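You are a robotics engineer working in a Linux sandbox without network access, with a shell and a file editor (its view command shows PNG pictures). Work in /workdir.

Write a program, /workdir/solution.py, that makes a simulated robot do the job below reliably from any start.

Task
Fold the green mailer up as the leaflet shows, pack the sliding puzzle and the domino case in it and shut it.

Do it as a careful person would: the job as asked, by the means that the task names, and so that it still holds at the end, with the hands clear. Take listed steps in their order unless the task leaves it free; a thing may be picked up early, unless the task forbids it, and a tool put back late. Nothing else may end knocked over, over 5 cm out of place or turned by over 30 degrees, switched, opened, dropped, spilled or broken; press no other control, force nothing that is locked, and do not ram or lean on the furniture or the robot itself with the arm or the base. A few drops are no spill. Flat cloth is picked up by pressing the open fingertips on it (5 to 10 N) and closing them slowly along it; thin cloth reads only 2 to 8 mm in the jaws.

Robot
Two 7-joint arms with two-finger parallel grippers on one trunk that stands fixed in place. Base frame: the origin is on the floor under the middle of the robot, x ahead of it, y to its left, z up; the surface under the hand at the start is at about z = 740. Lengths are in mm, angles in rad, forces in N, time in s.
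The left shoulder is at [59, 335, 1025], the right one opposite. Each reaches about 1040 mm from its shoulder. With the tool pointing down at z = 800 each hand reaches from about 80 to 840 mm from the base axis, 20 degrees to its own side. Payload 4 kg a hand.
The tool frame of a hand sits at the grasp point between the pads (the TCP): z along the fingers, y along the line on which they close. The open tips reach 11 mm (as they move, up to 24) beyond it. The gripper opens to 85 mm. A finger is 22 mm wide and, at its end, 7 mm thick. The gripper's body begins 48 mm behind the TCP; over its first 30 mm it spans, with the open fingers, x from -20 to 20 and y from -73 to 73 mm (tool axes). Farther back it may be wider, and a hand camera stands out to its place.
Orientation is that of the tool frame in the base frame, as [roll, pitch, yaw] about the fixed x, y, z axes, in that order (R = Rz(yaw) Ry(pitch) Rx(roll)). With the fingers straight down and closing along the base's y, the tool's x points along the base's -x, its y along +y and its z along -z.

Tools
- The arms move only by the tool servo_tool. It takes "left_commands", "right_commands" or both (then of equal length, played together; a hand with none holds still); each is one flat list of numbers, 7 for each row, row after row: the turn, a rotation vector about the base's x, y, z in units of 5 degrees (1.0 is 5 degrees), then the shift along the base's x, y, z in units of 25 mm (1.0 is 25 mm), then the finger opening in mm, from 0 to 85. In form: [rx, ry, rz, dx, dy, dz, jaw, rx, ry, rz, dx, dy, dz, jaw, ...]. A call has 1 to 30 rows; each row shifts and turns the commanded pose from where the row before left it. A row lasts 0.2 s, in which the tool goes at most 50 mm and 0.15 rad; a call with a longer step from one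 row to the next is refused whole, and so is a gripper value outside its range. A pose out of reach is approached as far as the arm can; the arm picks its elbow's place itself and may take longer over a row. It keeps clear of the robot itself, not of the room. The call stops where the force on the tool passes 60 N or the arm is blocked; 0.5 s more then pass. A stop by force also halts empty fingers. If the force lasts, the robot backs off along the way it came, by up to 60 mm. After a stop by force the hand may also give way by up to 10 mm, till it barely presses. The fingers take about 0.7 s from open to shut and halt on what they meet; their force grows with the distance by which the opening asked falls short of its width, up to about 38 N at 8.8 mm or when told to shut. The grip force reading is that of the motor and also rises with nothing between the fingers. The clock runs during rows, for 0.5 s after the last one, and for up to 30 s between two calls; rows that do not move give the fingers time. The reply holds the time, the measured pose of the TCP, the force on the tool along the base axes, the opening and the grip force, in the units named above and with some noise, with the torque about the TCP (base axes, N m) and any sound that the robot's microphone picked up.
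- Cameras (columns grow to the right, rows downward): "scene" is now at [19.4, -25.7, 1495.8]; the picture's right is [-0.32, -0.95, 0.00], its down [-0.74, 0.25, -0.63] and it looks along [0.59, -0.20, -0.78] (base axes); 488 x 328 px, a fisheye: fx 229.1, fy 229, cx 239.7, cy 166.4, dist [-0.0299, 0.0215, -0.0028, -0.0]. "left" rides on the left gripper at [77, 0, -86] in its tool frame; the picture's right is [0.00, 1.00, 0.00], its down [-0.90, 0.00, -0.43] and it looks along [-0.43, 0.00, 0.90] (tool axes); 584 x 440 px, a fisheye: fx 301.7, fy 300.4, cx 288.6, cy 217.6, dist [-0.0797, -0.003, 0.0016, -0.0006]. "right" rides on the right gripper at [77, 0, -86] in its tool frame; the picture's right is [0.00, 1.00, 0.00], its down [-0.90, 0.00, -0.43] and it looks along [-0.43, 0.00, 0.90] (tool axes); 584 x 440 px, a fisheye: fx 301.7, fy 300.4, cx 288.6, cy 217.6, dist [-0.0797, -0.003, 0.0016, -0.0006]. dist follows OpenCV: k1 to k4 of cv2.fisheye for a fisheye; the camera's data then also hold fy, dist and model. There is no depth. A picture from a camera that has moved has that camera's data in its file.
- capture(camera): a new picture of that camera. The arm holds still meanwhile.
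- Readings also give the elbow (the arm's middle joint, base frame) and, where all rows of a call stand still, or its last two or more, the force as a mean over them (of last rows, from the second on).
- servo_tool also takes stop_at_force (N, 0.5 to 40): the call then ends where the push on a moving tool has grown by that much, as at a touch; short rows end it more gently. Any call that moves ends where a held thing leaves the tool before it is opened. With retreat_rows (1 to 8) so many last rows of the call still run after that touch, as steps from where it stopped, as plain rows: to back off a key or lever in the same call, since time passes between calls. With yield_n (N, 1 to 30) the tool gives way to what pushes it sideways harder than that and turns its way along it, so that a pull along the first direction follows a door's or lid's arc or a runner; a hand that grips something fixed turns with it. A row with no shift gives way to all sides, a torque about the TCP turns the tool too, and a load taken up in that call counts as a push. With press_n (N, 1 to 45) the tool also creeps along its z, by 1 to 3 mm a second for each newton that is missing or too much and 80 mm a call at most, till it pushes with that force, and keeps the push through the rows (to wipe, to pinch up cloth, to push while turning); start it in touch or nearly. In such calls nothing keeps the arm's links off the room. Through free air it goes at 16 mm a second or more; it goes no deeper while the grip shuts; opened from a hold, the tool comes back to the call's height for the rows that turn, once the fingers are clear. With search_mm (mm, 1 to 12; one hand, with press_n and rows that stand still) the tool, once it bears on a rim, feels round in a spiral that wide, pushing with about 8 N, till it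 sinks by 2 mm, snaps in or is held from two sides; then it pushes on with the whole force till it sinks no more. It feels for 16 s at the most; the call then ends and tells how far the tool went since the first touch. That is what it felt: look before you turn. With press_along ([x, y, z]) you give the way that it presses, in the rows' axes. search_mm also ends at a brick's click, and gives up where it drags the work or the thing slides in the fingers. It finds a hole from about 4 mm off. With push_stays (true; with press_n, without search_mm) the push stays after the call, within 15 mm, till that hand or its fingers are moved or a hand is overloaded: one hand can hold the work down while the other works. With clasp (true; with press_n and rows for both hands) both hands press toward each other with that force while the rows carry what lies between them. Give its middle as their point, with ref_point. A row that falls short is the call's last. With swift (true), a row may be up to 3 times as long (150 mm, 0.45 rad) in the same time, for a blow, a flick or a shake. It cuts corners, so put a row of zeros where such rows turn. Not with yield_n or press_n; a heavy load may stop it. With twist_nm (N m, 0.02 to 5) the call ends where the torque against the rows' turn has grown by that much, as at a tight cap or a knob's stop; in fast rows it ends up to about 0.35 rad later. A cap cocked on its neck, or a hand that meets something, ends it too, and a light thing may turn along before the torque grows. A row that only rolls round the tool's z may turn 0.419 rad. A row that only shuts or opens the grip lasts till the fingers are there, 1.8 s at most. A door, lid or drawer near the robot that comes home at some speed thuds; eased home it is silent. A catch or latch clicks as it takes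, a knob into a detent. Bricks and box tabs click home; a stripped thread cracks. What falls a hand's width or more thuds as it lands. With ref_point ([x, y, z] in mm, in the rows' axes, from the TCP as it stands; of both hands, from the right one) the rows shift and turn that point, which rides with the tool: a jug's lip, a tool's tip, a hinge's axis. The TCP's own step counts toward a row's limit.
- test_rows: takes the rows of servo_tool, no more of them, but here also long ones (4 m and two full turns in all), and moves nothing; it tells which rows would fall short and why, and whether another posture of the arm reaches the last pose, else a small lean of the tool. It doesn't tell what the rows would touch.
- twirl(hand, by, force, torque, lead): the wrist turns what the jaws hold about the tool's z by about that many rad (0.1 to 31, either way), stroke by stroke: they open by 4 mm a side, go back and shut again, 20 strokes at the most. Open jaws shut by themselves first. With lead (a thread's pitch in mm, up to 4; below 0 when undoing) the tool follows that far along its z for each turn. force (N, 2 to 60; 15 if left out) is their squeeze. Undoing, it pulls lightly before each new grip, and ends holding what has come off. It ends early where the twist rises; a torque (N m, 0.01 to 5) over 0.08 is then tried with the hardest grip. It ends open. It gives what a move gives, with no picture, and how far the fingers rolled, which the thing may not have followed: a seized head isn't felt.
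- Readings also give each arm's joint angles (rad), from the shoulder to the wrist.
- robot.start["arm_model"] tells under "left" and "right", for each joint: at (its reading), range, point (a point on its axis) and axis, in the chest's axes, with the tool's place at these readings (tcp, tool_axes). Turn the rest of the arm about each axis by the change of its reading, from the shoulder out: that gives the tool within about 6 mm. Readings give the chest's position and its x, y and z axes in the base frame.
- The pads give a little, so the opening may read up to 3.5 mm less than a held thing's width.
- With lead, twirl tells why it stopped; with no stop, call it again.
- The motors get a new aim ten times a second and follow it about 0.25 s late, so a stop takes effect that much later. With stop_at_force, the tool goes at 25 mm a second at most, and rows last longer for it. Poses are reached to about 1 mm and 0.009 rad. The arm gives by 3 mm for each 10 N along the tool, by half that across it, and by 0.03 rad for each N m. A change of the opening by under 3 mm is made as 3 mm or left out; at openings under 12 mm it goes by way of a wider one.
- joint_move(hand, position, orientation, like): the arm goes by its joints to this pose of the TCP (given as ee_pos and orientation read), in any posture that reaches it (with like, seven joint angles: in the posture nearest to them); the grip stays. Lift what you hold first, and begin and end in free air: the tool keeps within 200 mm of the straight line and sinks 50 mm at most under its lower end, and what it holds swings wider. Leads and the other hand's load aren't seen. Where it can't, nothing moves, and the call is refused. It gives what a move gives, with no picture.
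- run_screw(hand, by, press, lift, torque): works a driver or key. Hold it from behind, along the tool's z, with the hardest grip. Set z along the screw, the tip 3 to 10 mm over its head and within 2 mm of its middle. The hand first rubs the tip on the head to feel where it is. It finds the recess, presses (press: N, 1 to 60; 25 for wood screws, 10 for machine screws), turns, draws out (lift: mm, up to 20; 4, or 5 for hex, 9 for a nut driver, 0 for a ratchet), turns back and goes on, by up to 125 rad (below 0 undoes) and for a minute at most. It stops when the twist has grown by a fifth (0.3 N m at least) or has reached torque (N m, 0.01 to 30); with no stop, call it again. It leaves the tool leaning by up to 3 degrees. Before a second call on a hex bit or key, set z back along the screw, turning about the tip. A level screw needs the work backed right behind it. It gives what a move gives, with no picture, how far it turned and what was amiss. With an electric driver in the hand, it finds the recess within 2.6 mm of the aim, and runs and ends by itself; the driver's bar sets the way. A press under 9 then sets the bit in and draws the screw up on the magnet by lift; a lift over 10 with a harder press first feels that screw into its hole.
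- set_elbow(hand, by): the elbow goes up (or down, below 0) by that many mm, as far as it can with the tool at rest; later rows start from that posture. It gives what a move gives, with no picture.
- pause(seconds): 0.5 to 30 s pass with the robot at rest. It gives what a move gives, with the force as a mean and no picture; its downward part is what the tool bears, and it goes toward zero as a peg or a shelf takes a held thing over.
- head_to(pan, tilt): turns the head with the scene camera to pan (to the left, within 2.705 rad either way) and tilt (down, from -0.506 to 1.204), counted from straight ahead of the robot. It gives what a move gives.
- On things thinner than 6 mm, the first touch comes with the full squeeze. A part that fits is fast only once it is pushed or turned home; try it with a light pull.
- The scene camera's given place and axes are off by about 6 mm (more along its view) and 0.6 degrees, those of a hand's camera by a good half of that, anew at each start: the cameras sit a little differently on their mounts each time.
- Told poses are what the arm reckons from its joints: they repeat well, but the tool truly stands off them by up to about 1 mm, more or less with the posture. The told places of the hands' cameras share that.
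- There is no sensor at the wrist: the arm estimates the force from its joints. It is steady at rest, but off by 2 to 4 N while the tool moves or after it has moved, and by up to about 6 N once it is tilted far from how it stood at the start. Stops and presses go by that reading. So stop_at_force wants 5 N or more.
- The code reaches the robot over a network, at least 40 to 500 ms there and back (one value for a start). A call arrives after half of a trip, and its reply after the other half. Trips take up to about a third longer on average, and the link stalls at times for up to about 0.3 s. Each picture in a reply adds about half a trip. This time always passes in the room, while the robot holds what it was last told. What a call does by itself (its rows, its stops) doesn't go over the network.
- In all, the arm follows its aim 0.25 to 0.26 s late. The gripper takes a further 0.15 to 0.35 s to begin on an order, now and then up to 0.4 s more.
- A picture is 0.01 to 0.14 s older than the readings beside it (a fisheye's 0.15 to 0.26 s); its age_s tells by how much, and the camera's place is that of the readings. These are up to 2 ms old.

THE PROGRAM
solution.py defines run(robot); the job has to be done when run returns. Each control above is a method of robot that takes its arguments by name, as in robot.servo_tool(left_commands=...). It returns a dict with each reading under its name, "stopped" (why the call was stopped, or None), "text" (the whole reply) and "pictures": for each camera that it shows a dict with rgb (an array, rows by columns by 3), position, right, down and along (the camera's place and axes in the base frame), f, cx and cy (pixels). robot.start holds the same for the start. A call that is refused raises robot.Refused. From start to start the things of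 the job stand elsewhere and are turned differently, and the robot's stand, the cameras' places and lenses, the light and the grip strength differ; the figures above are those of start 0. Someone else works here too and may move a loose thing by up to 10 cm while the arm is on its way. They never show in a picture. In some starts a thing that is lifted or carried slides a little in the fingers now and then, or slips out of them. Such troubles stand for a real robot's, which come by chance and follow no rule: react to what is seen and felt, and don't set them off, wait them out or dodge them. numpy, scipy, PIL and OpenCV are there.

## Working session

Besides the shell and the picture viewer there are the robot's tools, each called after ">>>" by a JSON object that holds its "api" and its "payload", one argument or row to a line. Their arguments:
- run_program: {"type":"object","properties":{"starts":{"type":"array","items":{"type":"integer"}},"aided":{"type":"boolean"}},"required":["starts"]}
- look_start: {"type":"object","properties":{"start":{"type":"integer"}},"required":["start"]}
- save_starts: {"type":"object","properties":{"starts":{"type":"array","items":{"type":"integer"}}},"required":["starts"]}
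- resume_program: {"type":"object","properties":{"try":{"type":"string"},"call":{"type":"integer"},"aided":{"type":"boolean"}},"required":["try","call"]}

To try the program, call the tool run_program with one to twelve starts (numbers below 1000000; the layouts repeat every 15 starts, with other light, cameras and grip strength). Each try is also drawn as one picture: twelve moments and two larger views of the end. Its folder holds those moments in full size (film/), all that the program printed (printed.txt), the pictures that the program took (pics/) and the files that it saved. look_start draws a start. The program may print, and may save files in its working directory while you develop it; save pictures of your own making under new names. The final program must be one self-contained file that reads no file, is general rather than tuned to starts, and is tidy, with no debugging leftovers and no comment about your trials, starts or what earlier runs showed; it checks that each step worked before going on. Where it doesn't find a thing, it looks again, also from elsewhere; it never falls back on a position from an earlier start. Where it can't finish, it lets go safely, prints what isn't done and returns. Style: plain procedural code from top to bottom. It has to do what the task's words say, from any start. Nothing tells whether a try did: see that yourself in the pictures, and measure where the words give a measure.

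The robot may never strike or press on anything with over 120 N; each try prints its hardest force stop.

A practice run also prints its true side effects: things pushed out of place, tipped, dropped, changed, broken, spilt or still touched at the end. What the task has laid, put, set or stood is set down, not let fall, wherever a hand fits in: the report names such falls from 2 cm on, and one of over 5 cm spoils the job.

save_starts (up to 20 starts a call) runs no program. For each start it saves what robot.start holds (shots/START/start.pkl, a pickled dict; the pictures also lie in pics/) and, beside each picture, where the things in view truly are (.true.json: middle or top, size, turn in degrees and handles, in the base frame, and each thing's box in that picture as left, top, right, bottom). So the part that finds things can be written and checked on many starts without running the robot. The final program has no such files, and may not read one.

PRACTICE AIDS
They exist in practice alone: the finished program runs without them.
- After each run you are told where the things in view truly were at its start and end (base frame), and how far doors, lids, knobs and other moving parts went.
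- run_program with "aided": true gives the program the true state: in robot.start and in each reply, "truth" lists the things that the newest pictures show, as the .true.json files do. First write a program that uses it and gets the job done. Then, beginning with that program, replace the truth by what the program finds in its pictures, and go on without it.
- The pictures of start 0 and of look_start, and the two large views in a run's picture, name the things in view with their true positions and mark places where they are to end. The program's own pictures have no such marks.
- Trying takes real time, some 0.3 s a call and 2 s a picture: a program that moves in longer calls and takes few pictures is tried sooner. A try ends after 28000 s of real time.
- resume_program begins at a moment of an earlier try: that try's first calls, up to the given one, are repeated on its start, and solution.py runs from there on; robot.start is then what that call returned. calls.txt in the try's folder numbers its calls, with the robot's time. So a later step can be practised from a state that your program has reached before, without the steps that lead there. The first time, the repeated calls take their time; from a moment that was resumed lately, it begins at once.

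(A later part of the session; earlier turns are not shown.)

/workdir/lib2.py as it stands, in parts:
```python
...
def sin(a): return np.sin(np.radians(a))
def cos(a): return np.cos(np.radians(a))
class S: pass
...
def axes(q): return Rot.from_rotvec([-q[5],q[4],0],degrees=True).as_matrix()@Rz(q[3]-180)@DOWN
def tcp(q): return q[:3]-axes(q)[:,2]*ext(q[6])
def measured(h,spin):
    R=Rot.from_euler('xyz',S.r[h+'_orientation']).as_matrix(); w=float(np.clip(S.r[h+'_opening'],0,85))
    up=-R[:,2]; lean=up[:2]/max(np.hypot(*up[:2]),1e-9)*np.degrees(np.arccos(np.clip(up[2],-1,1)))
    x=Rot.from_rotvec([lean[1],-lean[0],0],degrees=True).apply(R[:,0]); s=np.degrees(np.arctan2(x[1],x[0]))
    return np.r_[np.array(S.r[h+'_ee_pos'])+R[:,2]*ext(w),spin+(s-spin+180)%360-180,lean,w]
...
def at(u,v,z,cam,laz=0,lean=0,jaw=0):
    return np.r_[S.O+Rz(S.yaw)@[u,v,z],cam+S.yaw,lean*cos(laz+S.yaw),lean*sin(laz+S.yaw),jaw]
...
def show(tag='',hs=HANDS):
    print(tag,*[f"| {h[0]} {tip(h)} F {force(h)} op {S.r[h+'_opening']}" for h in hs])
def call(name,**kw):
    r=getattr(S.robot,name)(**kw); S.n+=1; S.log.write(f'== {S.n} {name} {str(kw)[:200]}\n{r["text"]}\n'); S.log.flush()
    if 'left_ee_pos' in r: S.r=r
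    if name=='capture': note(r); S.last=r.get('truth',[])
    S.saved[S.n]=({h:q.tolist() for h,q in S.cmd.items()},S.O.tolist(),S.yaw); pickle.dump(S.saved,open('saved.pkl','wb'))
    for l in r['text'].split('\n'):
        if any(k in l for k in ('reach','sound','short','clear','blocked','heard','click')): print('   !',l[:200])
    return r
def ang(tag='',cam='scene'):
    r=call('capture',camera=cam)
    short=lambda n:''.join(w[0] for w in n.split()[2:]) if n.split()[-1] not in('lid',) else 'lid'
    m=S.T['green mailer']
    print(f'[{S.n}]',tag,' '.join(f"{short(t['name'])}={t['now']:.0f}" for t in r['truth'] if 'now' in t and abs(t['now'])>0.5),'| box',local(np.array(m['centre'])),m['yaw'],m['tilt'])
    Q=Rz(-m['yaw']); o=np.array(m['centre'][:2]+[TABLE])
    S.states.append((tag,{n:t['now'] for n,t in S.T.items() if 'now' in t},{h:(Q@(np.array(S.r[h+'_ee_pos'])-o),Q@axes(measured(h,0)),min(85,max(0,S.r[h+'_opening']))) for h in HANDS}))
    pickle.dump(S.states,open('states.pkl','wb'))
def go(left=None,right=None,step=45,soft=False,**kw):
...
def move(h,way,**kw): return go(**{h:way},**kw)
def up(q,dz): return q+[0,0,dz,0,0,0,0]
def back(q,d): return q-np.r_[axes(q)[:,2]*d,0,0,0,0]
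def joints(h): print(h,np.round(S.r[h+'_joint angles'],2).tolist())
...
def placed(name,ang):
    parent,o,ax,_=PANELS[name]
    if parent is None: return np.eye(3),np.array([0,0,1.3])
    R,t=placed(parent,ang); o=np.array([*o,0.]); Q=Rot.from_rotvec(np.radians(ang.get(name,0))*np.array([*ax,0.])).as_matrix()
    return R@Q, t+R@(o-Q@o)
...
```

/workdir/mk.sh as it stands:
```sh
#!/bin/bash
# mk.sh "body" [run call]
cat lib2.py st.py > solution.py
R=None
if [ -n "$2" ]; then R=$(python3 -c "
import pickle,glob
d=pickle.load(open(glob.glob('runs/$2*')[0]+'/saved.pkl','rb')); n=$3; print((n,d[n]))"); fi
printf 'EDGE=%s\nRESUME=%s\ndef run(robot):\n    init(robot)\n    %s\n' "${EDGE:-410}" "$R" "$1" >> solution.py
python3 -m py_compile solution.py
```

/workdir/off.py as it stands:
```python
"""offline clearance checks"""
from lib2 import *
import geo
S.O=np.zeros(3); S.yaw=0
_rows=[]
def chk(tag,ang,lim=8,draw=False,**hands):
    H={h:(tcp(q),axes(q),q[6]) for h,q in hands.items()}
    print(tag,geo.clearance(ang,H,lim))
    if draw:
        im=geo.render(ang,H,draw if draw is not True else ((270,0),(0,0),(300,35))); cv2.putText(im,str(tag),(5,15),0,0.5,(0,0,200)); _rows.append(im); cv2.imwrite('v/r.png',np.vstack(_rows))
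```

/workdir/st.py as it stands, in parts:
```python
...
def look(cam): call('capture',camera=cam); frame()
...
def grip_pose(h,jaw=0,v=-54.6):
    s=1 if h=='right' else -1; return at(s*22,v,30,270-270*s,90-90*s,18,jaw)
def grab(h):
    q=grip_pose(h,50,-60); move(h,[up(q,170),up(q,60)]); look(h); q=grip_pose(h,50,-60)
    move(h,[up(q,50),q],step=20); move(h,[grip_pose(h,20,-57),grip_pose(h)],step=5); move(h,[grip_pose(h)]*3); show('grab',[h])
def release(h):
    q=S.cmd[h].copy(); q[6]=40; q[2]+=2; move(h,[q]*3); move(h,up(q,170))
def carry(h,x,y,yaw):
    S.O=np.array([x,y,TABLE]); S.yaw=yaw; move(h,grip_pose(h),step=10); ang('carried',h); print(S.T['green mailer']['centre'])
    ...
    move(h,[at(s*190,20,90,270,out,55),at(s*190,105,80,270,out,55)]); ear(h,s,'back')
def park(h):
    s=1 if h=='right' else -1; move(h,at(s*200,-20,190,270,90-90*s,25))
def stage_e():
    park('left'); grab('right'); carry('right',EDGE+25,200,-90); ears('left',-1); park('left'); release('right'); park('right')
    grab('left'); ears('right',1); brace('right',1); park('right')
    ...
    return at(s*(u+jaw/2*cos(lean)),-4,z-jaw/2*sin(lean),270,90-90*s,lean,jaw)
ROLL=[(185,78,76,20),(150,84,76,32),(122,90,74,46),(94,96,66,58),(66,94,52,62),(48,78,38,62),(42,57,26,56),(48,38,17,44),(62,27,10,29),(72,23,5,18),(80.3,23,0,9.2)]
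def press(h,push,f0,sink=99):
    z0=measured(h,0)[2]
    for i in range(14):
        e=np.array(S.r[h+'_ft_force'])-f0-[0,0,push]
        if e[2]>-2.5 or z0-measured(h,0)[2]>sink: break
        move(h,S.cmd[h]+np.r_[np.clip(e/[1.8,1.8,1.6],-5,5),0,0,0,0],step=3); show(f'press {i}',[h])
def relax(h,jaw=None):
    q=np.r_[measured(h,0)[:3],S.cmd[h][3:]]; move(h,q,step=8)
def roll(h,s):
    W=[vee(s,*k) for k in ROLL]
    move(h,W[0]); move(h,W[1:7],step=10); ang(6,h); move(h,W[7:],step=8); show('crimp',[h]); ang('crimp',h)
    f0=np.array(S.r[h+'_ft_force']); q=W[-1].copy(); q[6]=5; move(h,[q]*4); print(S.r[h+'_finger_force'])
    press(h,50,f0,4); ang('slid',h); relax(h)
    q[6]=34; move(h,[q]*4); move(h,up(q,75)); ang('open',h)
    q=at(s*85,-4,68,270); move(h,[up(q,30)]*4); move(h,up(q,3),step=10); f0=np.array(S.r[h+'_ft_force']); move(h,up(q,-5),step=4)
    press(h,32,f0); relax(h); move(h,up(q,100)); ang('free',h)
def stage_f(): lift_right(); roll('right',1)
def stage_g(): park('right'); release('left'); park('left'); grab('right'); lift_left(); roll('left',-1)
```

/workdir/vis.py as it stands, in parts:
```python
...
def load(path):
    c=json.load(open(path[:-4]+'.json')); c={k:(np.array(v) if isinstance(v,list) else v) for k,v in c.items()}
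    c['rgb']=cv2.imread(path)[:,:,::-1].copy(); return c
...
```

>>> {"api": "resume_program", "payload": {
  "try": "033_start4",
  "call": 140,
  "aided": true
}}

```text
start 4: the program ran to its end; ended at 385 s after 33 calls; force stops 0; side effects: none; picture: runs/036_start4/film.png
truly, at the start (base frame, mm): green mailer middle [556.0, 120.0, 741.0], turned -83.0 degrees; sliding puzzle middle [480.0, -189.0, 754.0], turned -114.0 degrees; green mailer inside top [560.0, 120.0, 743.0], turned -83.0 degrees; domino case middle [573.0, -239.0, 754.0], turned -121.0 degrees; order board middle [529.0, -215.0, 742.0], turned -118.0 degrees; green mailer left outer wall middle [542.0, 239.0, 741.0], turned to -0.0 degrees (shut 90.0, open 0.0); green mailer left front ear middle [459.0, 218.0, 741.0], turned to -0.0 degrees (shut 90.0, open 0.0); green mailer front wall middle [471.0, 109.0, 741.0], turned to 0.0 degrees (shut 90.0, open 0.0); green mailer left wall top middle [537.0, 274.0, 741.0], turned to 0.0 degrees (shut 90.0, open 0.0); green mailer left back ear middle [627.0, 238.0, 741.0], turned to 0.0 degrees (shut 90.0, open 0.0); green mailer left inner wall middle [533.0, 308.0, 741.0], turned to 0.0 degrees (shut 90.0, open 0.0); green mailer back wall middle [642.0, 131.0, 741.0], turned to -0.0 degrees (shut 90.0, open 0.0); green mailer right inner wall middle [580.0, -68.0, 741.0], turned to 0.0 degrees (shut 90.0, open 0.0); green mailer right wall top middle [575.0, -34.0, 741.0], turned to 0.0 degrees (shut 90.0, open 0.0); green mailer right front ear middle [486.0, 1.0, 741.0], turned to -0.0 degrees (shut 90.0, open 0.0); green mailer right outer wall middle [571.0, 1.0, 741.0], turned to -0.0 degrees (shut 90.0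, open 0.0)
truly, at the end (base frame, mm): green mailer middle [439.0, 200.0, 741.0], turned -90.0 degrees; sliding puzzle middle [480.0, -189.0, 754.0], turned -114.0 degrees; green mailer inside top [443.0, 200.0, 743.0], turned -90.0 degrees; domino case middle [573.0, -239.0, 754.0], turned -121.0 degrees; green mailer tuck flap middle [501.0, 200.0, 938.0], turned to -0.0 degrees (shut 90.0, open 0.0); green mailer right lid wing middle [497.0, 100.0, 858.0], turned to 0.1 degrees (shut 90.0, open 0.0); green mailer right wall top middle [439.0, 115.0, 805.0], turned to 87.9 degrees (shut 90.0, open 0.0); green mailer left lid wing middle [497.0, 300.0, 858.0], turned to 1.2 degrees (shut 90.0, open 0.0); green mailer lid middle [498.0, 200.0, 857.0], turned to -0.5 degrees (shut 90.0, open 0.0); green mailer right front ear middle [408.0, 115.0, 772.0], turned to 89.5 degrees (shut 90.0, open 0.0); green mailer right inner wall middle [439.0, 119.0, 774.0], turned to 91.4 degrees (shut 90.0, open 0.0); green mailer right outer wall middle [439.0, 111.0, 773.0], turned to 89.6 degrees (shut 90.0, open 0.0); green mailer right back ear middle [470.0, 115.0, 772.0], turned to 89.5 degrees (shut 90.0, open 0.0); green mailer front wall middle [384.0, 200.0, 773.0], turned to 90.3 degrees (shut 90.0, open 0.0); green mailer left inner wall middle [439.0, 389.0, 743.0], turned to 0.0 degrees (shut 90.0, open 0.0); green mailer left wall top middle [439.0, 355.0, 742.0], turned to 0.0 degrees (shut 90.0, open 0.0)
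truly, parts that move: green mailer left outer wall turns from 90 (shut) to 0 (open) degrees: -0 at the start, -0 to 0.7 on the way, 0.7 at the end; green mailer left front ear turns from 90 (shut) to 0 (open) degrees: -0 at the start, -0 to 94.9 on the way, 94.9 at the end; green mailer front wall turns from 90 (shut) to 0 (open) degrees: 0 at the start, 0 to 90.3 on the way, 90.3 at the end; green mailer left wall top turns from 90 (shut) to 0 (open) degrees: 0 at the start, 0 to 0 on the way, 0 at the end; green mailer left back ear turns from 90 (shut) to 0 (open) degrees: 0 at the start, 0 to 91.1 on the way, 91 at the end; green mailer left inner wall turns from 90 (shut) to 0 (open) degrees: 0 at the start, 0 to 0 on the way, 0 at the end; green mailer back wall turns from 90 (shut) to 0 (open) degrees: -0 at the start, -0 to 88.1 on the way, 88.1 at the end; green mailer right inner wall turns from 90 (shut) to 0 (open) degrees: 0 at the start, -0.1 to 110.4 on the way, 91.4 at the end
[143] 6 rwt=71 riw=28 row=90 fw=90 rfe=95 rbe=91 lfe=95 bw=82 lbe=91 low=1 | box [0. 2. 2.] -90.0 0
crimp | r [86.1 -3.4 24.4] F [ 1.5 -0.9  0.7] op 9.2
[145] crimp riw=110 row=90 rwt=70 rfe=90 fw=90 rbe=90 lfe=95 lbe=91 bw=82 | box [1. 2. 2.] -90.0 0
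22.3
press 0 | r [86.  -3.1 24. ] F [ 3.2 -2.3  8. ] op 9.2
press 1 | r [85.9 -3.1 24. ] F [ 3.2 -3.1 16. ] op 9.2
press 2 | r [85.9 -3.  23.9] F [ 4.8 -4.  23.4] op 9.2
press 3 | r [85.7 -3.2 23.6] F [ 3.1 -2.  29.1] op 9.2
press 4 | r [85.5 -2.9 21.2] F [ 3.9 -1.9 31.1] op 9.2
   ! heard: click, click
press 5 | r [85.7 -3.  16.9] F [ 1.9 -0.3 31.5] op 9.2
[153] slid riw=100 row=90 rwt=80 rfe=90 fw=90 rbe=90 lfe=95 lbe=91 bw=84 | box [0. 2. 2.] -90.0 0
[157] open fw=90 rwt=80 lfe=95 riw=100 row=90 rfe=90 rbe=90 lbe=91 bw=88 low=1 | box [0. 2. 2.] -90.0 0
press 0 | r [85.1 -3.5 66.1] F [ 5.1 -2.5 10.8] op 0.0
press 1 | r [85.  -3.5 65.9] F [ 5.4 -1.9 18.3] op 0.0
press 2 | r [84.8 -3.6 65.1] F [ 5.2 -2.7 25.1] op 0.0
press 3 | r [84.7 -3.6 64.9] F [ 5.2 -1.1 29. ] op 0.0
[167] free fw=90 lfe=95 lbe=91 bw=88 low=1 rfe=90 riw=91 rwt=88 row=90 | box [0. 2. 2.] -90.0 0
   ! right hand out of reach, approached as far as the arm can: row 24 (row 24: joint 7 at its end (1 is at the shoulder); short by 3.0 mm and 0.07 rad)
right [1.54, 1.16, 1.82, 1.62, 1.65, -1.83, -3.06]
```

```bash
cd /workdir && python3 - <<'E'
import pickle,numpy as np,re
np.set_printoptions(precision=2,suppress=True,linewidth=200)
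for s in (0,4,9):
    st=pickle.load(open(f'shots/{s}/start.pkl','rb'))
    for h in ('left','right'): print(s,h,np.array(st[h+'_joint angles']),st[h+'_ee_pos'],st[h+'_orientation'])
print(np.array(st['arm_model']['left']['range']).T); print(np.array(st['arm_model']['right']['range']).T)
t=open('runs/032_start4/log.txt').read().split('== ')[1:]
last=None
for b in t:
    m=re.search(r'right_joint angles: (.*)',b)
    if m:
        j=np.array(eval(m.group(1)))
        if last is None or np.abs(j-last).max()>0.5: print(b.split()[0],j,re.search(r'right_ee_pos: (.*)',b).group(1),re.search(r'right_orientation: (.*)',b).group(1)); last=j
E
```

```text
0 left [-0.18  0.47 -0.7   1.46  0.3   1.32  2.61] [500.3, 210.3, 1017.2] [3.14, -0.002, -3.141]
0 right [-0.42  0.59 -1.1   1.51  0.53  1.37  2.42] [495.1, -224.4, 1009.7] [-3.142, 0.002, -3.141]
4 left [-0.19  0.59 -0.89  1.4   0.45  1.37  2.44] [514.2, 175.3, 1009.6] [3.142, 0.0, 3.141]
4 right [-0.22  0.56 -0.87  1.43  0.43  1.35  2.47] [509.4, -188.7, 1008.5] [3.142, 0.0, -3.142]
9 left [-0.27  0.48 -0.74  1.59  0.34  1.2   2.6 ] [491.8, 230.8, 979.0] [-3.14, 0.0, -3.14]
9 right [-0.29  0.28 -0.87  1.55  0.21  1.42  2.55] [418.7, -190.1, 1074.3] [-3.142, 0.002, 3.141]
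[[-3.05 -2.2  -3.05  0.03 -3.05 -2.04 -3.05]
 [ 3.05  2.2   3.05  2.53  3.05  2.04  3.05]]
[[-3.05 -2.2  -3.05  0.03 -3.05 -2.04 -3.05]
 [ 3.05  2.2   3.05  2.53  3.05  2.04  3.05]]
74 [-0.18  1.08 -1.46  1.25  0.8   1.42  2.49] [530.3, -37.0, 961.5] [2.8, -0.002, -2.743]
75 [ 0.5   0.74 -0.41  1.16 -0.02  1.17 -1.38] [455.3, 127.6, 961.0] [-2.972, 0.27, -0.567]
81 [ 0.84  0.8  -0.1   1.6  -0.25  0.51 -2.26] [381.1, 169.0, 794.2] [-3.136, 0.316, -1.573]
102 [-0.21  0.76 -1.3   1.77  0.63  0.84  1.24] [410.9, 14.3, 953.4] [2.812, -0.259, 2.51]
103 [-0.33  0.88 -1.48  1.81  0.81  0.92  1.81] [416.0, -11.2, 951.6] [2.709, 0.003, 3.138]
110 [-0.52  1.03 -1.42  2.16  1.09  0.39  1.69] [378.3, -8.5, 906.7] [2.361, -0.002, 3.138]
111 [ 0.03  1.07 -0.56  2.22  0.92 -0.56  1.99] [355.1, 64.2, 778.1] [2.183, -0.003, -3.142]
112 [-0.04  1.47 -1.34  1.56  0.97  0.76  1.91] [411.4, 133.3, 774.9] [2.477, -0.29, -3.04]
115 [-0.02  1.11 -0.61  2.06  1.11 -0.43  1.8 ] [404.1, 74.5, 771.1] [2.187, -0.002, 3.138]
118 [-0.13  0.96 -0.43  1.71  2.08 -0.7   0.8 ] [542.5, -10.7, 834.5] [2.185, 0.002, -3.14]
120 [ 0.6   0.85 -0.17  1.94  0.5  -0.34  1.94] [465.1, 134.1, 777.4] [2.478, 0.288, 3.046]
123 [-0.33  1.49 -1.19  1.84  1.37  0.23  1.82] [473.7, 74.9, 774.9] [2.18, 0.002, 3.14]
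126 [-0.17  1.75 -1.59  1.21  0.84  0.97  2.41] [536.7, 107.6, 784.2] [2.159, -0.295, -2.984]
133 [-0.33  0.95 -1.56  1.81  0.9   0.99  1.74] [417.6, -12.0, 952.2] [2.707, 0.003, 3.14]
134 [ 0.77  1.18 -0.56  2.32  2.45  1.4  -0.23] [370.5, 57.6, 731.8] [2.604, 0.728, 2.928]
137 [-0.18  1.28 -1.05  2.17  2.95  0.45  0.13] [413.7, 85.6, 801.9] [2.203, 0.175, 3.066]
142 [-0.67  1.63 -1.1   2.01  2.67 -0.21  0.79] [433.4, -11.3, 814.2] [1.82, -0.002, 3.138]
145 [-0.16  1.15 -0.99  1.94  2.32  0.01  0.56] [433.5, 97.9, 822.0] [2.234, 0.0, 3.14]
147 [ 0.67  0.77 -0.06  1.7   2.42 -0.47 -0.08] [432.8, 123.0, 803.6] [2.682, 0.0, -3.14]
151 [ 1.1   0.93  0.45  1.33  2.71 -0.98 -0.58] [433.0, 115.1, 789.6] [3.14, 0.001, 3.138]
```

```bash
cd /workdir && python3 - <<'E'
s=open('st.py').read()
a=s.index('def park('); b=s.index('def stage_e')
s=s[:a]+'''def park(h,cam=270):
    s=1 if h=='right' else -1; q=at(s*300,10,260,cam,jaw=S.cmd[h][6])
    a=S.cmd[h]; move(h,[up(a,max(0,TABLE+150-a[2])),np.r_[q[:3],a[3],a[4:6]/2,a[6]]])
    like=[-0.2,0.55,-0.85,1.45,0.4,1.3,float(np.clip(2.5+s*np.radians(q[3]-180),-3,3))]
    call('joint_move',hand=h,position=tcp(q).tolist(),orientation=Rot.from_matrix(axes(q)).as_euler('xyz').tolist(),like=like); S.cmd[h]=q; joints(h); print(measured(h,q[3])-q)
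'''+s[b:]
s=s.replace("def stage_g(): park('right'); release","def stage_g(): park('right',0); release")
s=s.replace("; show(f'press {i}',[h])","")
s=s.replace("        move(h,S.cmd[h]+np.r_[np.clip(e/[1.8,1.8,1.6],-5,5),0,0,0,0],step=3)\n","        move(h,S.cmd[h]+np.r_[np.clip(e/[1.8,1.8,1.6],-5,5),0,0,0,0],step=3)\n    show(f'press {i}',[h])\n")
open('st.py','w').write(s)
E
./mk.sh "stage_g()" 036 167
```

```text
(no output)
```

>>> {"api": "resume_program", "payload": {
  "try": "036_start4",
  "call": 167,
  "aided": true
}}

```text
start 4: the program ran to its end; ended at 464 s after 47 calls; force stops 0; side effects: order box front is still touched; picture: runs/037_start4/film.png
truly, at the start (base frame, mm): green mailer middle [556.0, 120.0, 741.0], turned -83.0 degrees; sliding puzzle middle [480.0, -189.0, 754.0], turned -114.0 degrees; green mailer inside top [560.0, 120.0, 743.0], turned -83.0 degrees; domino case middle [573.0, -239.0, 754.0], turned -121.0 degrees; order board middle [529.0, -215.0, 742.0], turned -118.0 degrees; green mailer left outer wall middle [542.0, 239.0, 741.0], turned to -0.0 degrees (shut 90.0, open 0.0); green mailer left front ear middle [459.0, 218.0, 741.0], turned to -0.0 degrees (shut 90.0, open 0.0); green mailer front wall middle [471.0, 109.0, 741.0], turned to 0.0 degrees (shut 90.0, open 0.0); green mailer left wall top middle [537.0, 274.0, 741.0], turned to 0.0 degrees (shut 90.0, open 0.0); green mailer left back ear middle [627.0, 238.0, 741.0], turned to 0.0 degrees (shut 90.0, open 0.0); green mailer left inner wall middle [533.0, 308.0, 741.0], turned to 0.0 degrees (shut 90.0, open 0.0); green mailer back wall middle [642.0, 131.0, 741.0], turned to -0.0 degrees (shut 90.0, open 0.0); green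 mailer right inner wall middle [580.0, -68.0, 741.0], turned to 0.0 degrees (shut 90.0, open 0.0); green mailer right wall top middle [575.0, -34.0, 741.0], turned to 0.0 degrees (shut 90.0, open 0.0); green mailer right front ear middle [486.0, 1.0, 741.0], turned to -0.0 degrees (shut 90.0, open 0.0); green mailer right outer wall middle [571.0, 1.0, 741.0], turned to -0.0 degrees (shut 90.0, open 0.0)
truly, at the end (base frame, mm): green mailer middle [439.0, 200.0, 742.0], turned -90.0 degrees; sliding puzzle middle [480.0, -189.0, 754.0], turned -114.0 degrees; green mailer inside top [443.0, 200.0, 743.0], turned -90.0 degrees; domino case middle [573.0, -239.0, 754.0], turned -121.0 degrees; green mailer front wall middle [385.0, 200.0, 773.0], turned to 90.1 degrees (shut 90.0, open 0.0); green mailer right inner wall middle [439.0, 119.0, 774.0], turned to 91.4 degrees (shut 90.0, open 0.0); green mailer right wall top middle [439.0, 115.0, 805.0], turned to 87.9 degrees (shut 90.0, open 0.0); green mailer right outer wall middle [439.0, 112.0, 773.0], turned to 89.6 degrees (shut 90.0, open 0.0); green mailer left lid wing middle [496.0, 300.0, 858.0], turned to 1.2 degrees (shut 90.0, open 0.0); green mailer tuck flap middle [500.0, 200.0, 938.0], turned to -0.0 degrees (shut 90.0, open 0.0); green mailer back wall middle [494.0, 200.0, 773.0], turned to 88.4 degrees (shut 90.0, open 0.0); green mailer left front ear middle [409.0, 285.0, 772.0], turned to 89.0 degrees (shut 90.0, open 0.0); green mailer left inner wall middle [439.0, 302.0, 813.0], turned to 42.8 degrees (shut 90.0, open 0.0); green mailer lid middle [497.0, 200.0, 858.0], turned to -0.5 degrees (shut 90.0, open 0.0); green mailer left back ear middle [470.0, 285.0, 772.0], turned to 90.3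 degrees (shut 90.0, open 0.0); green mailer left wall top middle [439.0, 329.0, 793.0], turned to 55.3 degrees (shut 90.0, open 0.0)
truly, parts that move: green mailer left outer wall turns from 90 (shut) to 0 (open) degrees: -0 at the start, -0 to 90 on the way, 48.8 at the end; green mailer left front ear turns from 90 (shut) to 0 (open) degrees: -0 at the start, -0 to 94.9 on the way, 89 at the end; green mailer front wall turns from 90 (shut) to 0 (open) degrees: 0 at the start, 0 to 91.2 on the way, 90.1 at the end; green mailer left wall top turns from 90 (shut) to 0 (open) degrees: 0 at the start, 0 to 98.2 on the way, 55.3 at the end; green mailer left back ear turns from 90 (shut) to 0 (open) degrees: 0 at the start, 0 to 91.1 on the way, 90.3 at the end; green mailer left inner wall turns from 90 (shut) to 0 (open) degrees: 0 at the start, 0 to 79.3 on the way, 42.8 at the end; green mailer back wall turns from 90 (shut) to 0 (open) degrees: -0 at the start, -0 to 88.4 on the way, 88.4 at the end; green mailer right inner wall turns from 90 (shut) to 0 (open) degrees: 0 at the start, 0 to 110.4 on the way, 91.4 at the end
right [0.04, 0.46, -0.77, 1.47, 0.33, 1.34, -2.4]
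[ 0.1  0.3 -0.2 -0.  -0.2  0.   0. ]
left [-1.19, 0.93, -1.74, 1.56, 0.92, 1.71, 2.67]
[-0.2 -0.7 -0.4  0.1 -0.   0.2  0.1]
grab | r [ 22.3 -55.   30.5] F [3.2 0.6 3.1] op 2.7
under | l [-209.5  -45.   -19.2] F [-2.1  1.3 -0.4] op 0.0
left [-1.77, 1.68, -1.13, 1.93, 0.61, 0.78, 1.6]
[182] up fw=91 liw=6 lwt=7 riw=91 rwt=88 row=90 rbe=90 low=20 bw=88 lfe=95 lbe=91 | box [1. 1. 2.] -90.0 1
[184] in liw=1 fw=90 low=43 riw=91 rwt=88 row=90 lfe=95 lbe=91 rbe=90 llw=1 bw=88 | box [4. 1. 2.] -91.0 0
deep | l [-93.8  -0.4  42. ] F [-3.1  0.7 -3.1] op 0.0 | r [ 22.7 -54.7  30.6] F [5.3 0.2 1.4] op 2.7
[187] deep low=89 fw=91 lbe=91 lfe=95 liw=1 riw=91 rwt=88 row=90 llw=1 bw=88 | box [ 1. -0.  2.] -90.0 1
[189] free fw=91 liw=1 riw=91 rwt=88 row=90 rbe=90 low=47 bw=88 lfe=95 lbe=91 | box [ 1. -0.  2.] -90.0 1
[192] 6 lwt=91 liw=10 low=90 fw=90 lfe=95 lbe=91 riw=91 rwt=88 row=90 llw=1 bw=88 rbe=90 | box [0. 0. 2.] -90.0 0
crimp | l [-81.2  -3.3  27.5] F [ 8.3 -1.1  7.2] op 21.8
[194] crimp lwt=98 liw=63 low=89 lfe=89 fw=90 lbe=89 riw=91 rwt=88 row=90 llw=1 bw=88 rbe=90 | box [-2.  0.  2.] -90.0 0
32.2
press 5 | l [-82.3  -3.4  27.5] F [ 7.9 -0.9 57. ] op 20.7
[201] slid lwt=93 liw=70 low=89 lfe=89 fw=90 lbe=89 riw=91 rwt=88 row=90 llw=1 bw=88 rbe=90 | box [-2.  0.  2.] -90.0 0
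[205] open fw=90 liw=43 llw=1 riw=91 rwt=88 lwt=55 row=90 lfe=89 lbe=89 low=51 rbe=90 bw=88 | box [0. 0. 2.] -90.0 0
press 3 | l [-84.7  -3.   64.9] F [ 0.7 -2.7 34.1] op 0.0
[214] free fw=90 riw=91 rwt=88 row=90 llw=1 bw=88 lfe=89 liw=43 lbe=90 lwt=55 | box [0. 0. 2.] -90.0 0
```

```bash
cd /workdir
python3 - <<'E'
s=open('st.py').read()
s=s.replace("(42,57,26,56),(48,38,17,44),(62,27,10,29),(72,23,5,18),(80.3,23,0,9.2)]","(42,57,26,56),(44,36,10,46),(54,20,0,35.5),(60,15,0,29.5),(69,18,8,20.7),(76,16.5,5,13.6),(80.3,15,0,9.2)]")
s=s.replace("move(h,W[7:],step=8); show('crimp',[h]); ang('crimp',h)","move(h,W[7:10],step=8); show('9',[h]); ang(9,h); move(h,W[10],step=4); show('10',[h]); ang(10,h); move(h,W[11:],step=4); show('crimp',[h]); ang('crimp',h)")
s=s.replace("move(h,up(q,75)); ang('open',h)","move(h,up(q,85)); ang('open',h)")
open('st.py','w').write(s)
E
./mk.sh "roll('left',-1)" 037 189
```

```text
(no output)
```

>>> {"api": "resume_program", "payload": {
  "try": "037_start4",
  "call": 189,
  "aided": true
}}

```text
start 4: the program ran to its end; ended at 469 s after 29 calls; force stops 0; side effects: order box front is still touched; picture: runs/038_start4/film.png
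truly, at the start (base frame, mm): green mailer middle [556.0, 120.0, 741.0], turned -83.0 degrees; sliding puzzle middle [480.0, -189.0, 754.0], turned -114.0 degrees; green mailer inside top [560.0, 120.0, 743.0], turned -83.0 degrees; domino case middle [573.0, -239.0, 754.0], turned -121.0 degrees; order board middle [529.0, -215.0, 742.0], turned -118.0 degrees; green mailer left outer wall middle [542.0, 239.0, 741.0], turned to -0.0 degrees (shut 90.0, open 0.0); green mailer left front ear middle [459.0, 218.0, 741.0], turned to -0.0 degrees (shut 90.0, open 0.0); green mailer front wall middle [471.0, 109.0, 741.0], turned to 0.0 degrees (shut 90.0, open 0.0); green mailer left wall top middle [537.0, 274.0, 741.0], turned to 0.0 degrees (shut 90.0, open 0.0); green mailer left back ear middle [627.0, 238.0, 741.0], turned to 0.0 degrees (shut 90.0, open 0.0); green mailer left inner wall middle [533.0, 308.0, 741.0], turned to 0.0 degrees (shut 90.0, open 0.0); green mailer back wall middle [642.0, 131.0, 741.0], turned to -0.0 degrees (shut 90.0, open 0.0); green mailer right inner wall middle [580.0, -68.0, 741.0], turned to 0.0 degrees (shut 90.0, open 0.0); green mailer right wall top middle [575.0, -34.0, 741.0], turned to 0.0 degrees (shut 90.0, open 0.0); green mailer right front ear middle [486.0, 1.0, 741.0], turned to -0.0 degrees (shut 90.0, open 0.0); green mailer right outer wall middle [571.0, 1.0, 741.0], turned to -0.0 degrees (shut 90.0, open 0.0)
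truly, at the end (base frame, mm): green mailer middle [439.0, 199.0, 742.0], turned -90.0 degrees; sliding puzzle middle [480.0, -189.0, 754.0], turned -114.0 degrees; green mailer inside top [443.0, 199.0, 743.0], turned -90.0 degrees; domino case middle [573.0, -239.0, 754.0], turned -121.0 degrees; green mailer front wall middle [385.0, 199.0, 773.0], turned to 89.9 degrees (shut 90.0, open 0.0); green mailer right inner wall middle [439.0, 118.0, 774.0], turned to 91.5 degrees (shut 90.0, open 0.0); green mailer right wall top middle [439.0, 114.0, 805.0], turned to 87.9 degrees (shut 90.0, open 0.0); green mailer right outer wall middle [439.0, 110.0, 773.0], turned to 89.6 degrees (shut 90.0, open 0.0); green mailer left lid wing middle [495.0, 299.0, 858.0], turned to 1.2 degrees (shut 90.0, open 0.0); green mailer tuck flap middle [497.0, 199.0, 938.0], turned to -0.0 degrees (shut 90.0, open 0.0); green mailer back wall middle [494.0, 199.0, 773.0], turned to 89.4 degrees (shut 90.0, open 0.0); green mailer left front ear middle [409.0, 284.0, 772.0], turned to 89.5 degrees (shut 90.0, open 0.0); green mailer left inner wall middle [440.0, 280.0, 773.0], turned to 86.5 degrees (shut 90.0, open 0.0); green mailer left wall top middle [440.0, 284.0, 804.0], turned to 92.9 degrees (shut 90.0, open 0.0); green mailer lid middle [496.0, 199.0, 858.0], turned to -0.5 degrees (shut 90.0, open 0.0); green mailer left outer wall middle [440.0, 287.0, 773.0], turned to 89.6 degrees (shut 90.0, open 0.0)
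truly, parts that move: green mailer left outer wall turns from 90 (shut) to 0 (open) degrees: -0 at the start, -0 to 90.4 on the way, 89.6 at the end; green mailer left front ear turns from 90 (shut) to 0 (open) degrees: -0 at the start, -0 to 94.9 on the way, 89.5 at the end; green mailer front wall turns from 90 (shut) to 0 (open) degrees: 0 at the start, 0 to 90.5 on the way, 89.9 at the end; green mailer left wall top turns from 90 (shut) to 0 (open) degrees: 0 at the start, -0.8 to 98.5 on the way, 92.9 at the end; green mailer left back ear turns from 90 (shut) to 0 (open) degrees: 0 at the start, 0 to 91.1 on the way, 90 at the end; green mailer left inner wall turns from 90 (shut) to 0 (open) degrees: 0 at the start, 0 to 109.7 on the way, 86.5 at the end; green mailer back wall turns from 90 (shut) to 0 (open) degrees: -0 at the start, -0 to 89.4 on the way, 89.4 at the end; green mailer right inner wall turns from 90 (shut) to 0 (open) degrees: 0 at the start, 0 to 91.5 on the way, 91.5 at the end
[192] 6 lwt=90 liw=10 low=90 fw=90 lfe=95 lbe=91 riw=91 rwt=88 row=90 llw=1 bw=88 rbe=90 | box [0. 0. 2.] -90.0 0
   ! stopped in row 7 (left hand): the held thing left the tool; the commanded pose is now the measured one
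9 | l [-74.6  -4.2  15.4] F [2.2 0.3 1.6] op 29.9
[195] 9 liw=59 low=90 lwt=98 lfe=91 fw=90 lbe=91 riw=91 rwt=88 row=90 bw=88 llw=1 rbe=90 | box [ 1. -0.  2.] -90.0 0
10 | l [-79.   -3.7  16.7] F [ 2.   0.7 -0.6] op 20.4
[197] 10 low=89 liw=84 lwt=83 lfe=89 fw=90 lbe=89 riw=91 rwt=88 row=90 llw=1 bw=88 rbe=90 | box [ 1. -0.  2.] -90.0 0
crimp | l [-83.9  -3.9  17.3] F [ 1.8 -0.6  3.8] op 10.5
[199] crimp liw=109 low=90 lwt=72 lfe=90 fw=90 lbe=90 riw=91 rwt=88 row=90 llw=1 bw=88 rbe=90 | box [ 1. -0.  2.] -90.0 0
21.3
   ! heard: click, click
press 4 | l [-84.2  -3.4   9.5] F [ 3.  -0.1 32.3] op 9.2
[205] slid low=90 liw=97 lfe=90 lwt=83 lbe=90 fw=90 riw=92 rwt=88 row=90 bw=89 rbe=90 llw=1 | box [ 1. -0.  2.] -90.0 0
[209] open fw=90 lwt=84 llw=1 riw=92 rwt=88 row=90 liw=96 low=90 lfe=90 lbe=90 bw=89 | box [ 1. -0.  2.] -90.0 0
press 3 | l [-83.4  -3.7  65.1] F [-1.  -2.  34.2] op 0.0
[218] free fw=90 riw=92 rwt=88 row=90 llw=1 bw=89 lfe=90 liw=86 lwt=93 low=90 | box [ 1. -0.  2.] -90.0 0
```

```bash
cd /workdir
python3 - <<'E'
s=open('st.py').read()
s+='''WING=[(120,82,0),(118,52,0),(106,30,14),(88,14,58),(66,11,56),(48,21,39),(37,36,21.5),(33,46.5,10)]
def wing_pose(s,u,v,jaw):
    """u, v: tip of the front pad"""
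    out=90-90*s; return at(s*u,v+jaw/2,124,360+(out-180 if s>0 else 0),out,75,jaw)
def wing(h,s):
    W=[wing_pose(s,*k) for k in WING]
    move(h,[up(back(W[0],60),40),W[0]]); move(h,W[1:4],step=12); ang(3,h); move(h,W[4:6],step=10); ang(5,h); move(h,W[6:],step=8); show('deep',[h]); call('pause',seconds=3); ang('deep',h)
    move(h,wing_pose(s,50,-8,72),step=15); move(h,back(S.cmd[h],110)); ang('free',h)
def tuck_point(lid,t,r):
    R,o=placed('tuck flap',{'back wall':90,'lid':lid,'tuck flap':t}); return (R@[0,223+r,-1.3]+o)[1:]
def lid_pose(v,z,lean,jaw):
    """v, z: tip of the front pad"""
    return at(0,v+jaw/2*cos(lean),z+jaw/2*sin(lean),360,270,lean,jaw)
def lid_way():
    K=[(80,212,0,0),(55,212,0,0)]+[(*tuck_point(l,t,r)+d,lean,jaw) for l,t,r,d,lean,jaw in [(20,3,42,(6,2),0,0),(40,8,42,(5,2),0,0),(60,14,42,(3,0),8,10),(75,20,42,0,20,45),(86,28,42,0,33,70),(78,55,42,0,33,70),(62,82,40,0,33,70),(48,110,33,0,26,62)]]
    for l,t,r,rl in [(50,114,30,42),(60,114,29,42),(72,114,28,42)]:
        a=tuck_point(l,t,r); R,o=placed('lid',{'back wall':90,'lid':l}); b=(R@[0,223-rl,-1.3]+o)[1:]; d=b-a
        K.append((*a,np.degrees(np.arctan2(d[1],d[0])),np.linalg.norm(d)))
    for lean,jaw,p in [(14,68,b),(14,68,(-6,66))]: K.append((p[0]-jaw*cos(lean),p[1]-jaw*sin(lean),lean,jaw))
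    return [lid_pose(*k) for k in K]
def top_pose(): q=at(86.5,-4,65.8,180,0,78,60); q[:3]+=11*axes(q)[:,0]; return q
def stage_h():
    carry('right',575,160,-90); park('left',360); wing('left',-1); park('left',540); release('right'); park('right',180)
    grab('left'); wing('right',1); release('left'); park('left',360)
def stage_i():
    look('right'); q=top_pose(); move('right',[up(back(q,30),40),up(q,5)]); f0=np.array(S.r['right_ft_force']); move('right',up(q,-3),step=3); press('right',14,f0); ang('held','right')
    W=lid_way(); move('left',[at(-150,90,270,360),at(0,85,260,360),W[0]])
    for a,b in ((1,4),(4,7),(7,9),(9,11),(11,13),(13,14),(14,15)):
        move('left',W[a:b],step=10); show(b-1); ang(b-1,'right')
    move('left',up(S.cmd['left'],80)); ang('free','right')
'''
open('st.py','w').write(s)
E
cat > v/t.py <<'E'
from off import *
exec(open('st.py').read())
A={'front wall':90,'back wall':90}
for sd in ('left ','right '):
    for n in ('front ear','back ear','outer wall','wall top','inner wall'): A[sd+n]=90
for k,w in zip(WING,(0,18,42,77,104,131,156,170)): chk(k,dict(A,**{'right lid wing':w,'left lid wing':95}),lim=5,left=grip_pose('left',2.6),right=wing_pose(1,*k))
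A.update({'right lid wing':93,'left lid wing':93})
for i,(q,(l,t)) in enumerate(zip(lid_way(),[(0,0),(3,0),(20,3),(40,8),(60,14),(75,20),(86,28),(78,55),(62,82),(48,110),(50,114),(60,114),(72,114),(72,100),(90,90)])):
    print(q,end=' '); chk(i,dict(A,**{'lid':l,'tuck flap':t}),lim=5,left=q,right=top_pose(),draw=((0,0),(270,0)) if i in (6,12) else False)
E
python3 v/t.py | sed 's/l.pad-fw:[-0-9]* l.fol-fw:[-0-9]*//'
```

```text
(120, 82, 0) l.pad-fw:0 l.knu-fw:1
(118, 52, 0) l.pad-fw:0 l.knu-fw:1 r.pad-rlw:3 r.fol-rlw:-1
(106, 30, 14) l.pad-fw:0 l.knu-fw:1 r.pad-rlw:-1 r.fol-rlw:-1
(88, 14, 58) l.pad-fw:0 l.knu-fw:1 r.pad-rlw:-1 r.fol-rlw:2
(66, 11, 56) l.pad-fw:0 l.knu-fw:1 r.pad-rlw:-1 r.fol-rlw:4
(48, 21, 39) l.pad-fw:0 l.knu-fw:1 r.pad-rlw:-1 r.pad-l:4
(37, 36, 21.5) l.pad-fw:0 l.knu-fw:1 r.pad-rlw:-1 r.pad-l:2 r.knu-rlw:3 r.knu-l:3 r.lnk-rlw:4
(33, 46.5, 10) l.pad-fw:0 l.knu-fw:1 r.pad-rlw:-1 r.pad-l:1 r.knu-rlw:2 r.knu-l:2 r.lnk-rlw:2 r.lnk-l:2
[  0.  80. 212. 360.  -0.  -0.   0.] 0 r.pad-rwt:0 r.pad-rlw:5
[  0.  55. 212. 360.  -0.  -0.   0.] 1 l.pad-tf:0 l.fol-tf:-1 r.pad-rwt:0 r.pad-rlw:5
[  0.    9.6 204.6 360.   -0.   -0.    0. ] 2 l.pad-tf:1 l.fol-tf:-1 r.pad-rwt:0 r.pad-rlw:4
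[  0.  -38.  176.3 360.   -0.   -0.    0. ] 3 l.pad-tf:2 l.fol-tf:2 r.pad-rwt:0 r.pad-rlw:4
[  0.  -68.1 130.9 360.   -0.   -8.   10. ] 4 l.pad-tf:-0 l.fol-tf:2 r.pad-rwt:0 r.pad-rlw:5
[  0.  -67.3  97.4 360.   -0.  -20.   45. ] 5 l.pad-tf:-1 l.fol-tf:4 r.pad-rwt:0 r.pad-rlw:4
[  0.  -59.4  75.5 360.   -0.  -33.   70. ] 6 l.pad-tf:-1 r.pad-rwt:0
[  0.  -50.1  78.1 360.   -0.  -33.   70. ] 7 l.pad-tf:0 r.pad-rwt:0 r.pad-rlw:4
[  0.  -33.1 101.6 360.   -0.  -33.   70. ] 8 l.pad-tf:0 r.pad-rwt:0 r.pad-rlw:5
[  0.   -8.9 118.5 360.   -0.  -26.   62. ] 9 l.pad-tf:0 r.pad-rwt:0 r.pad-rlw:4
[  0.  -13.9 105.1 360.   -0.   -3.3  42.6] 10 l.pad-l:0 l.pad-tf:0 r.pad-rwt:0 r.pad-rlw:4
[  0.  -19.7  93.1 360.   -0.  -12.1  42.3] 11 l.pad-l:0 l.pad-tf:0 r.pad-rwt:0 r.pad-rlw:5
[  0.  -24.   77.5 360.   -0.  -22.8  42. ] 12 l.pad-l:0 l.pad-tf:0 r.pad-rwt:0 r.pad-rlw:4
[  0.  -37.6  77.4 360.   -0.  -14.   68. ] 13 l.pad-l:0 r.pad-rwt:0 r.pad-rlw:4
[  0.  -39.   57.8 360.   -0.  -14.   68. ] 14 l.pad-l:-0 r.pad-rwt:0
```

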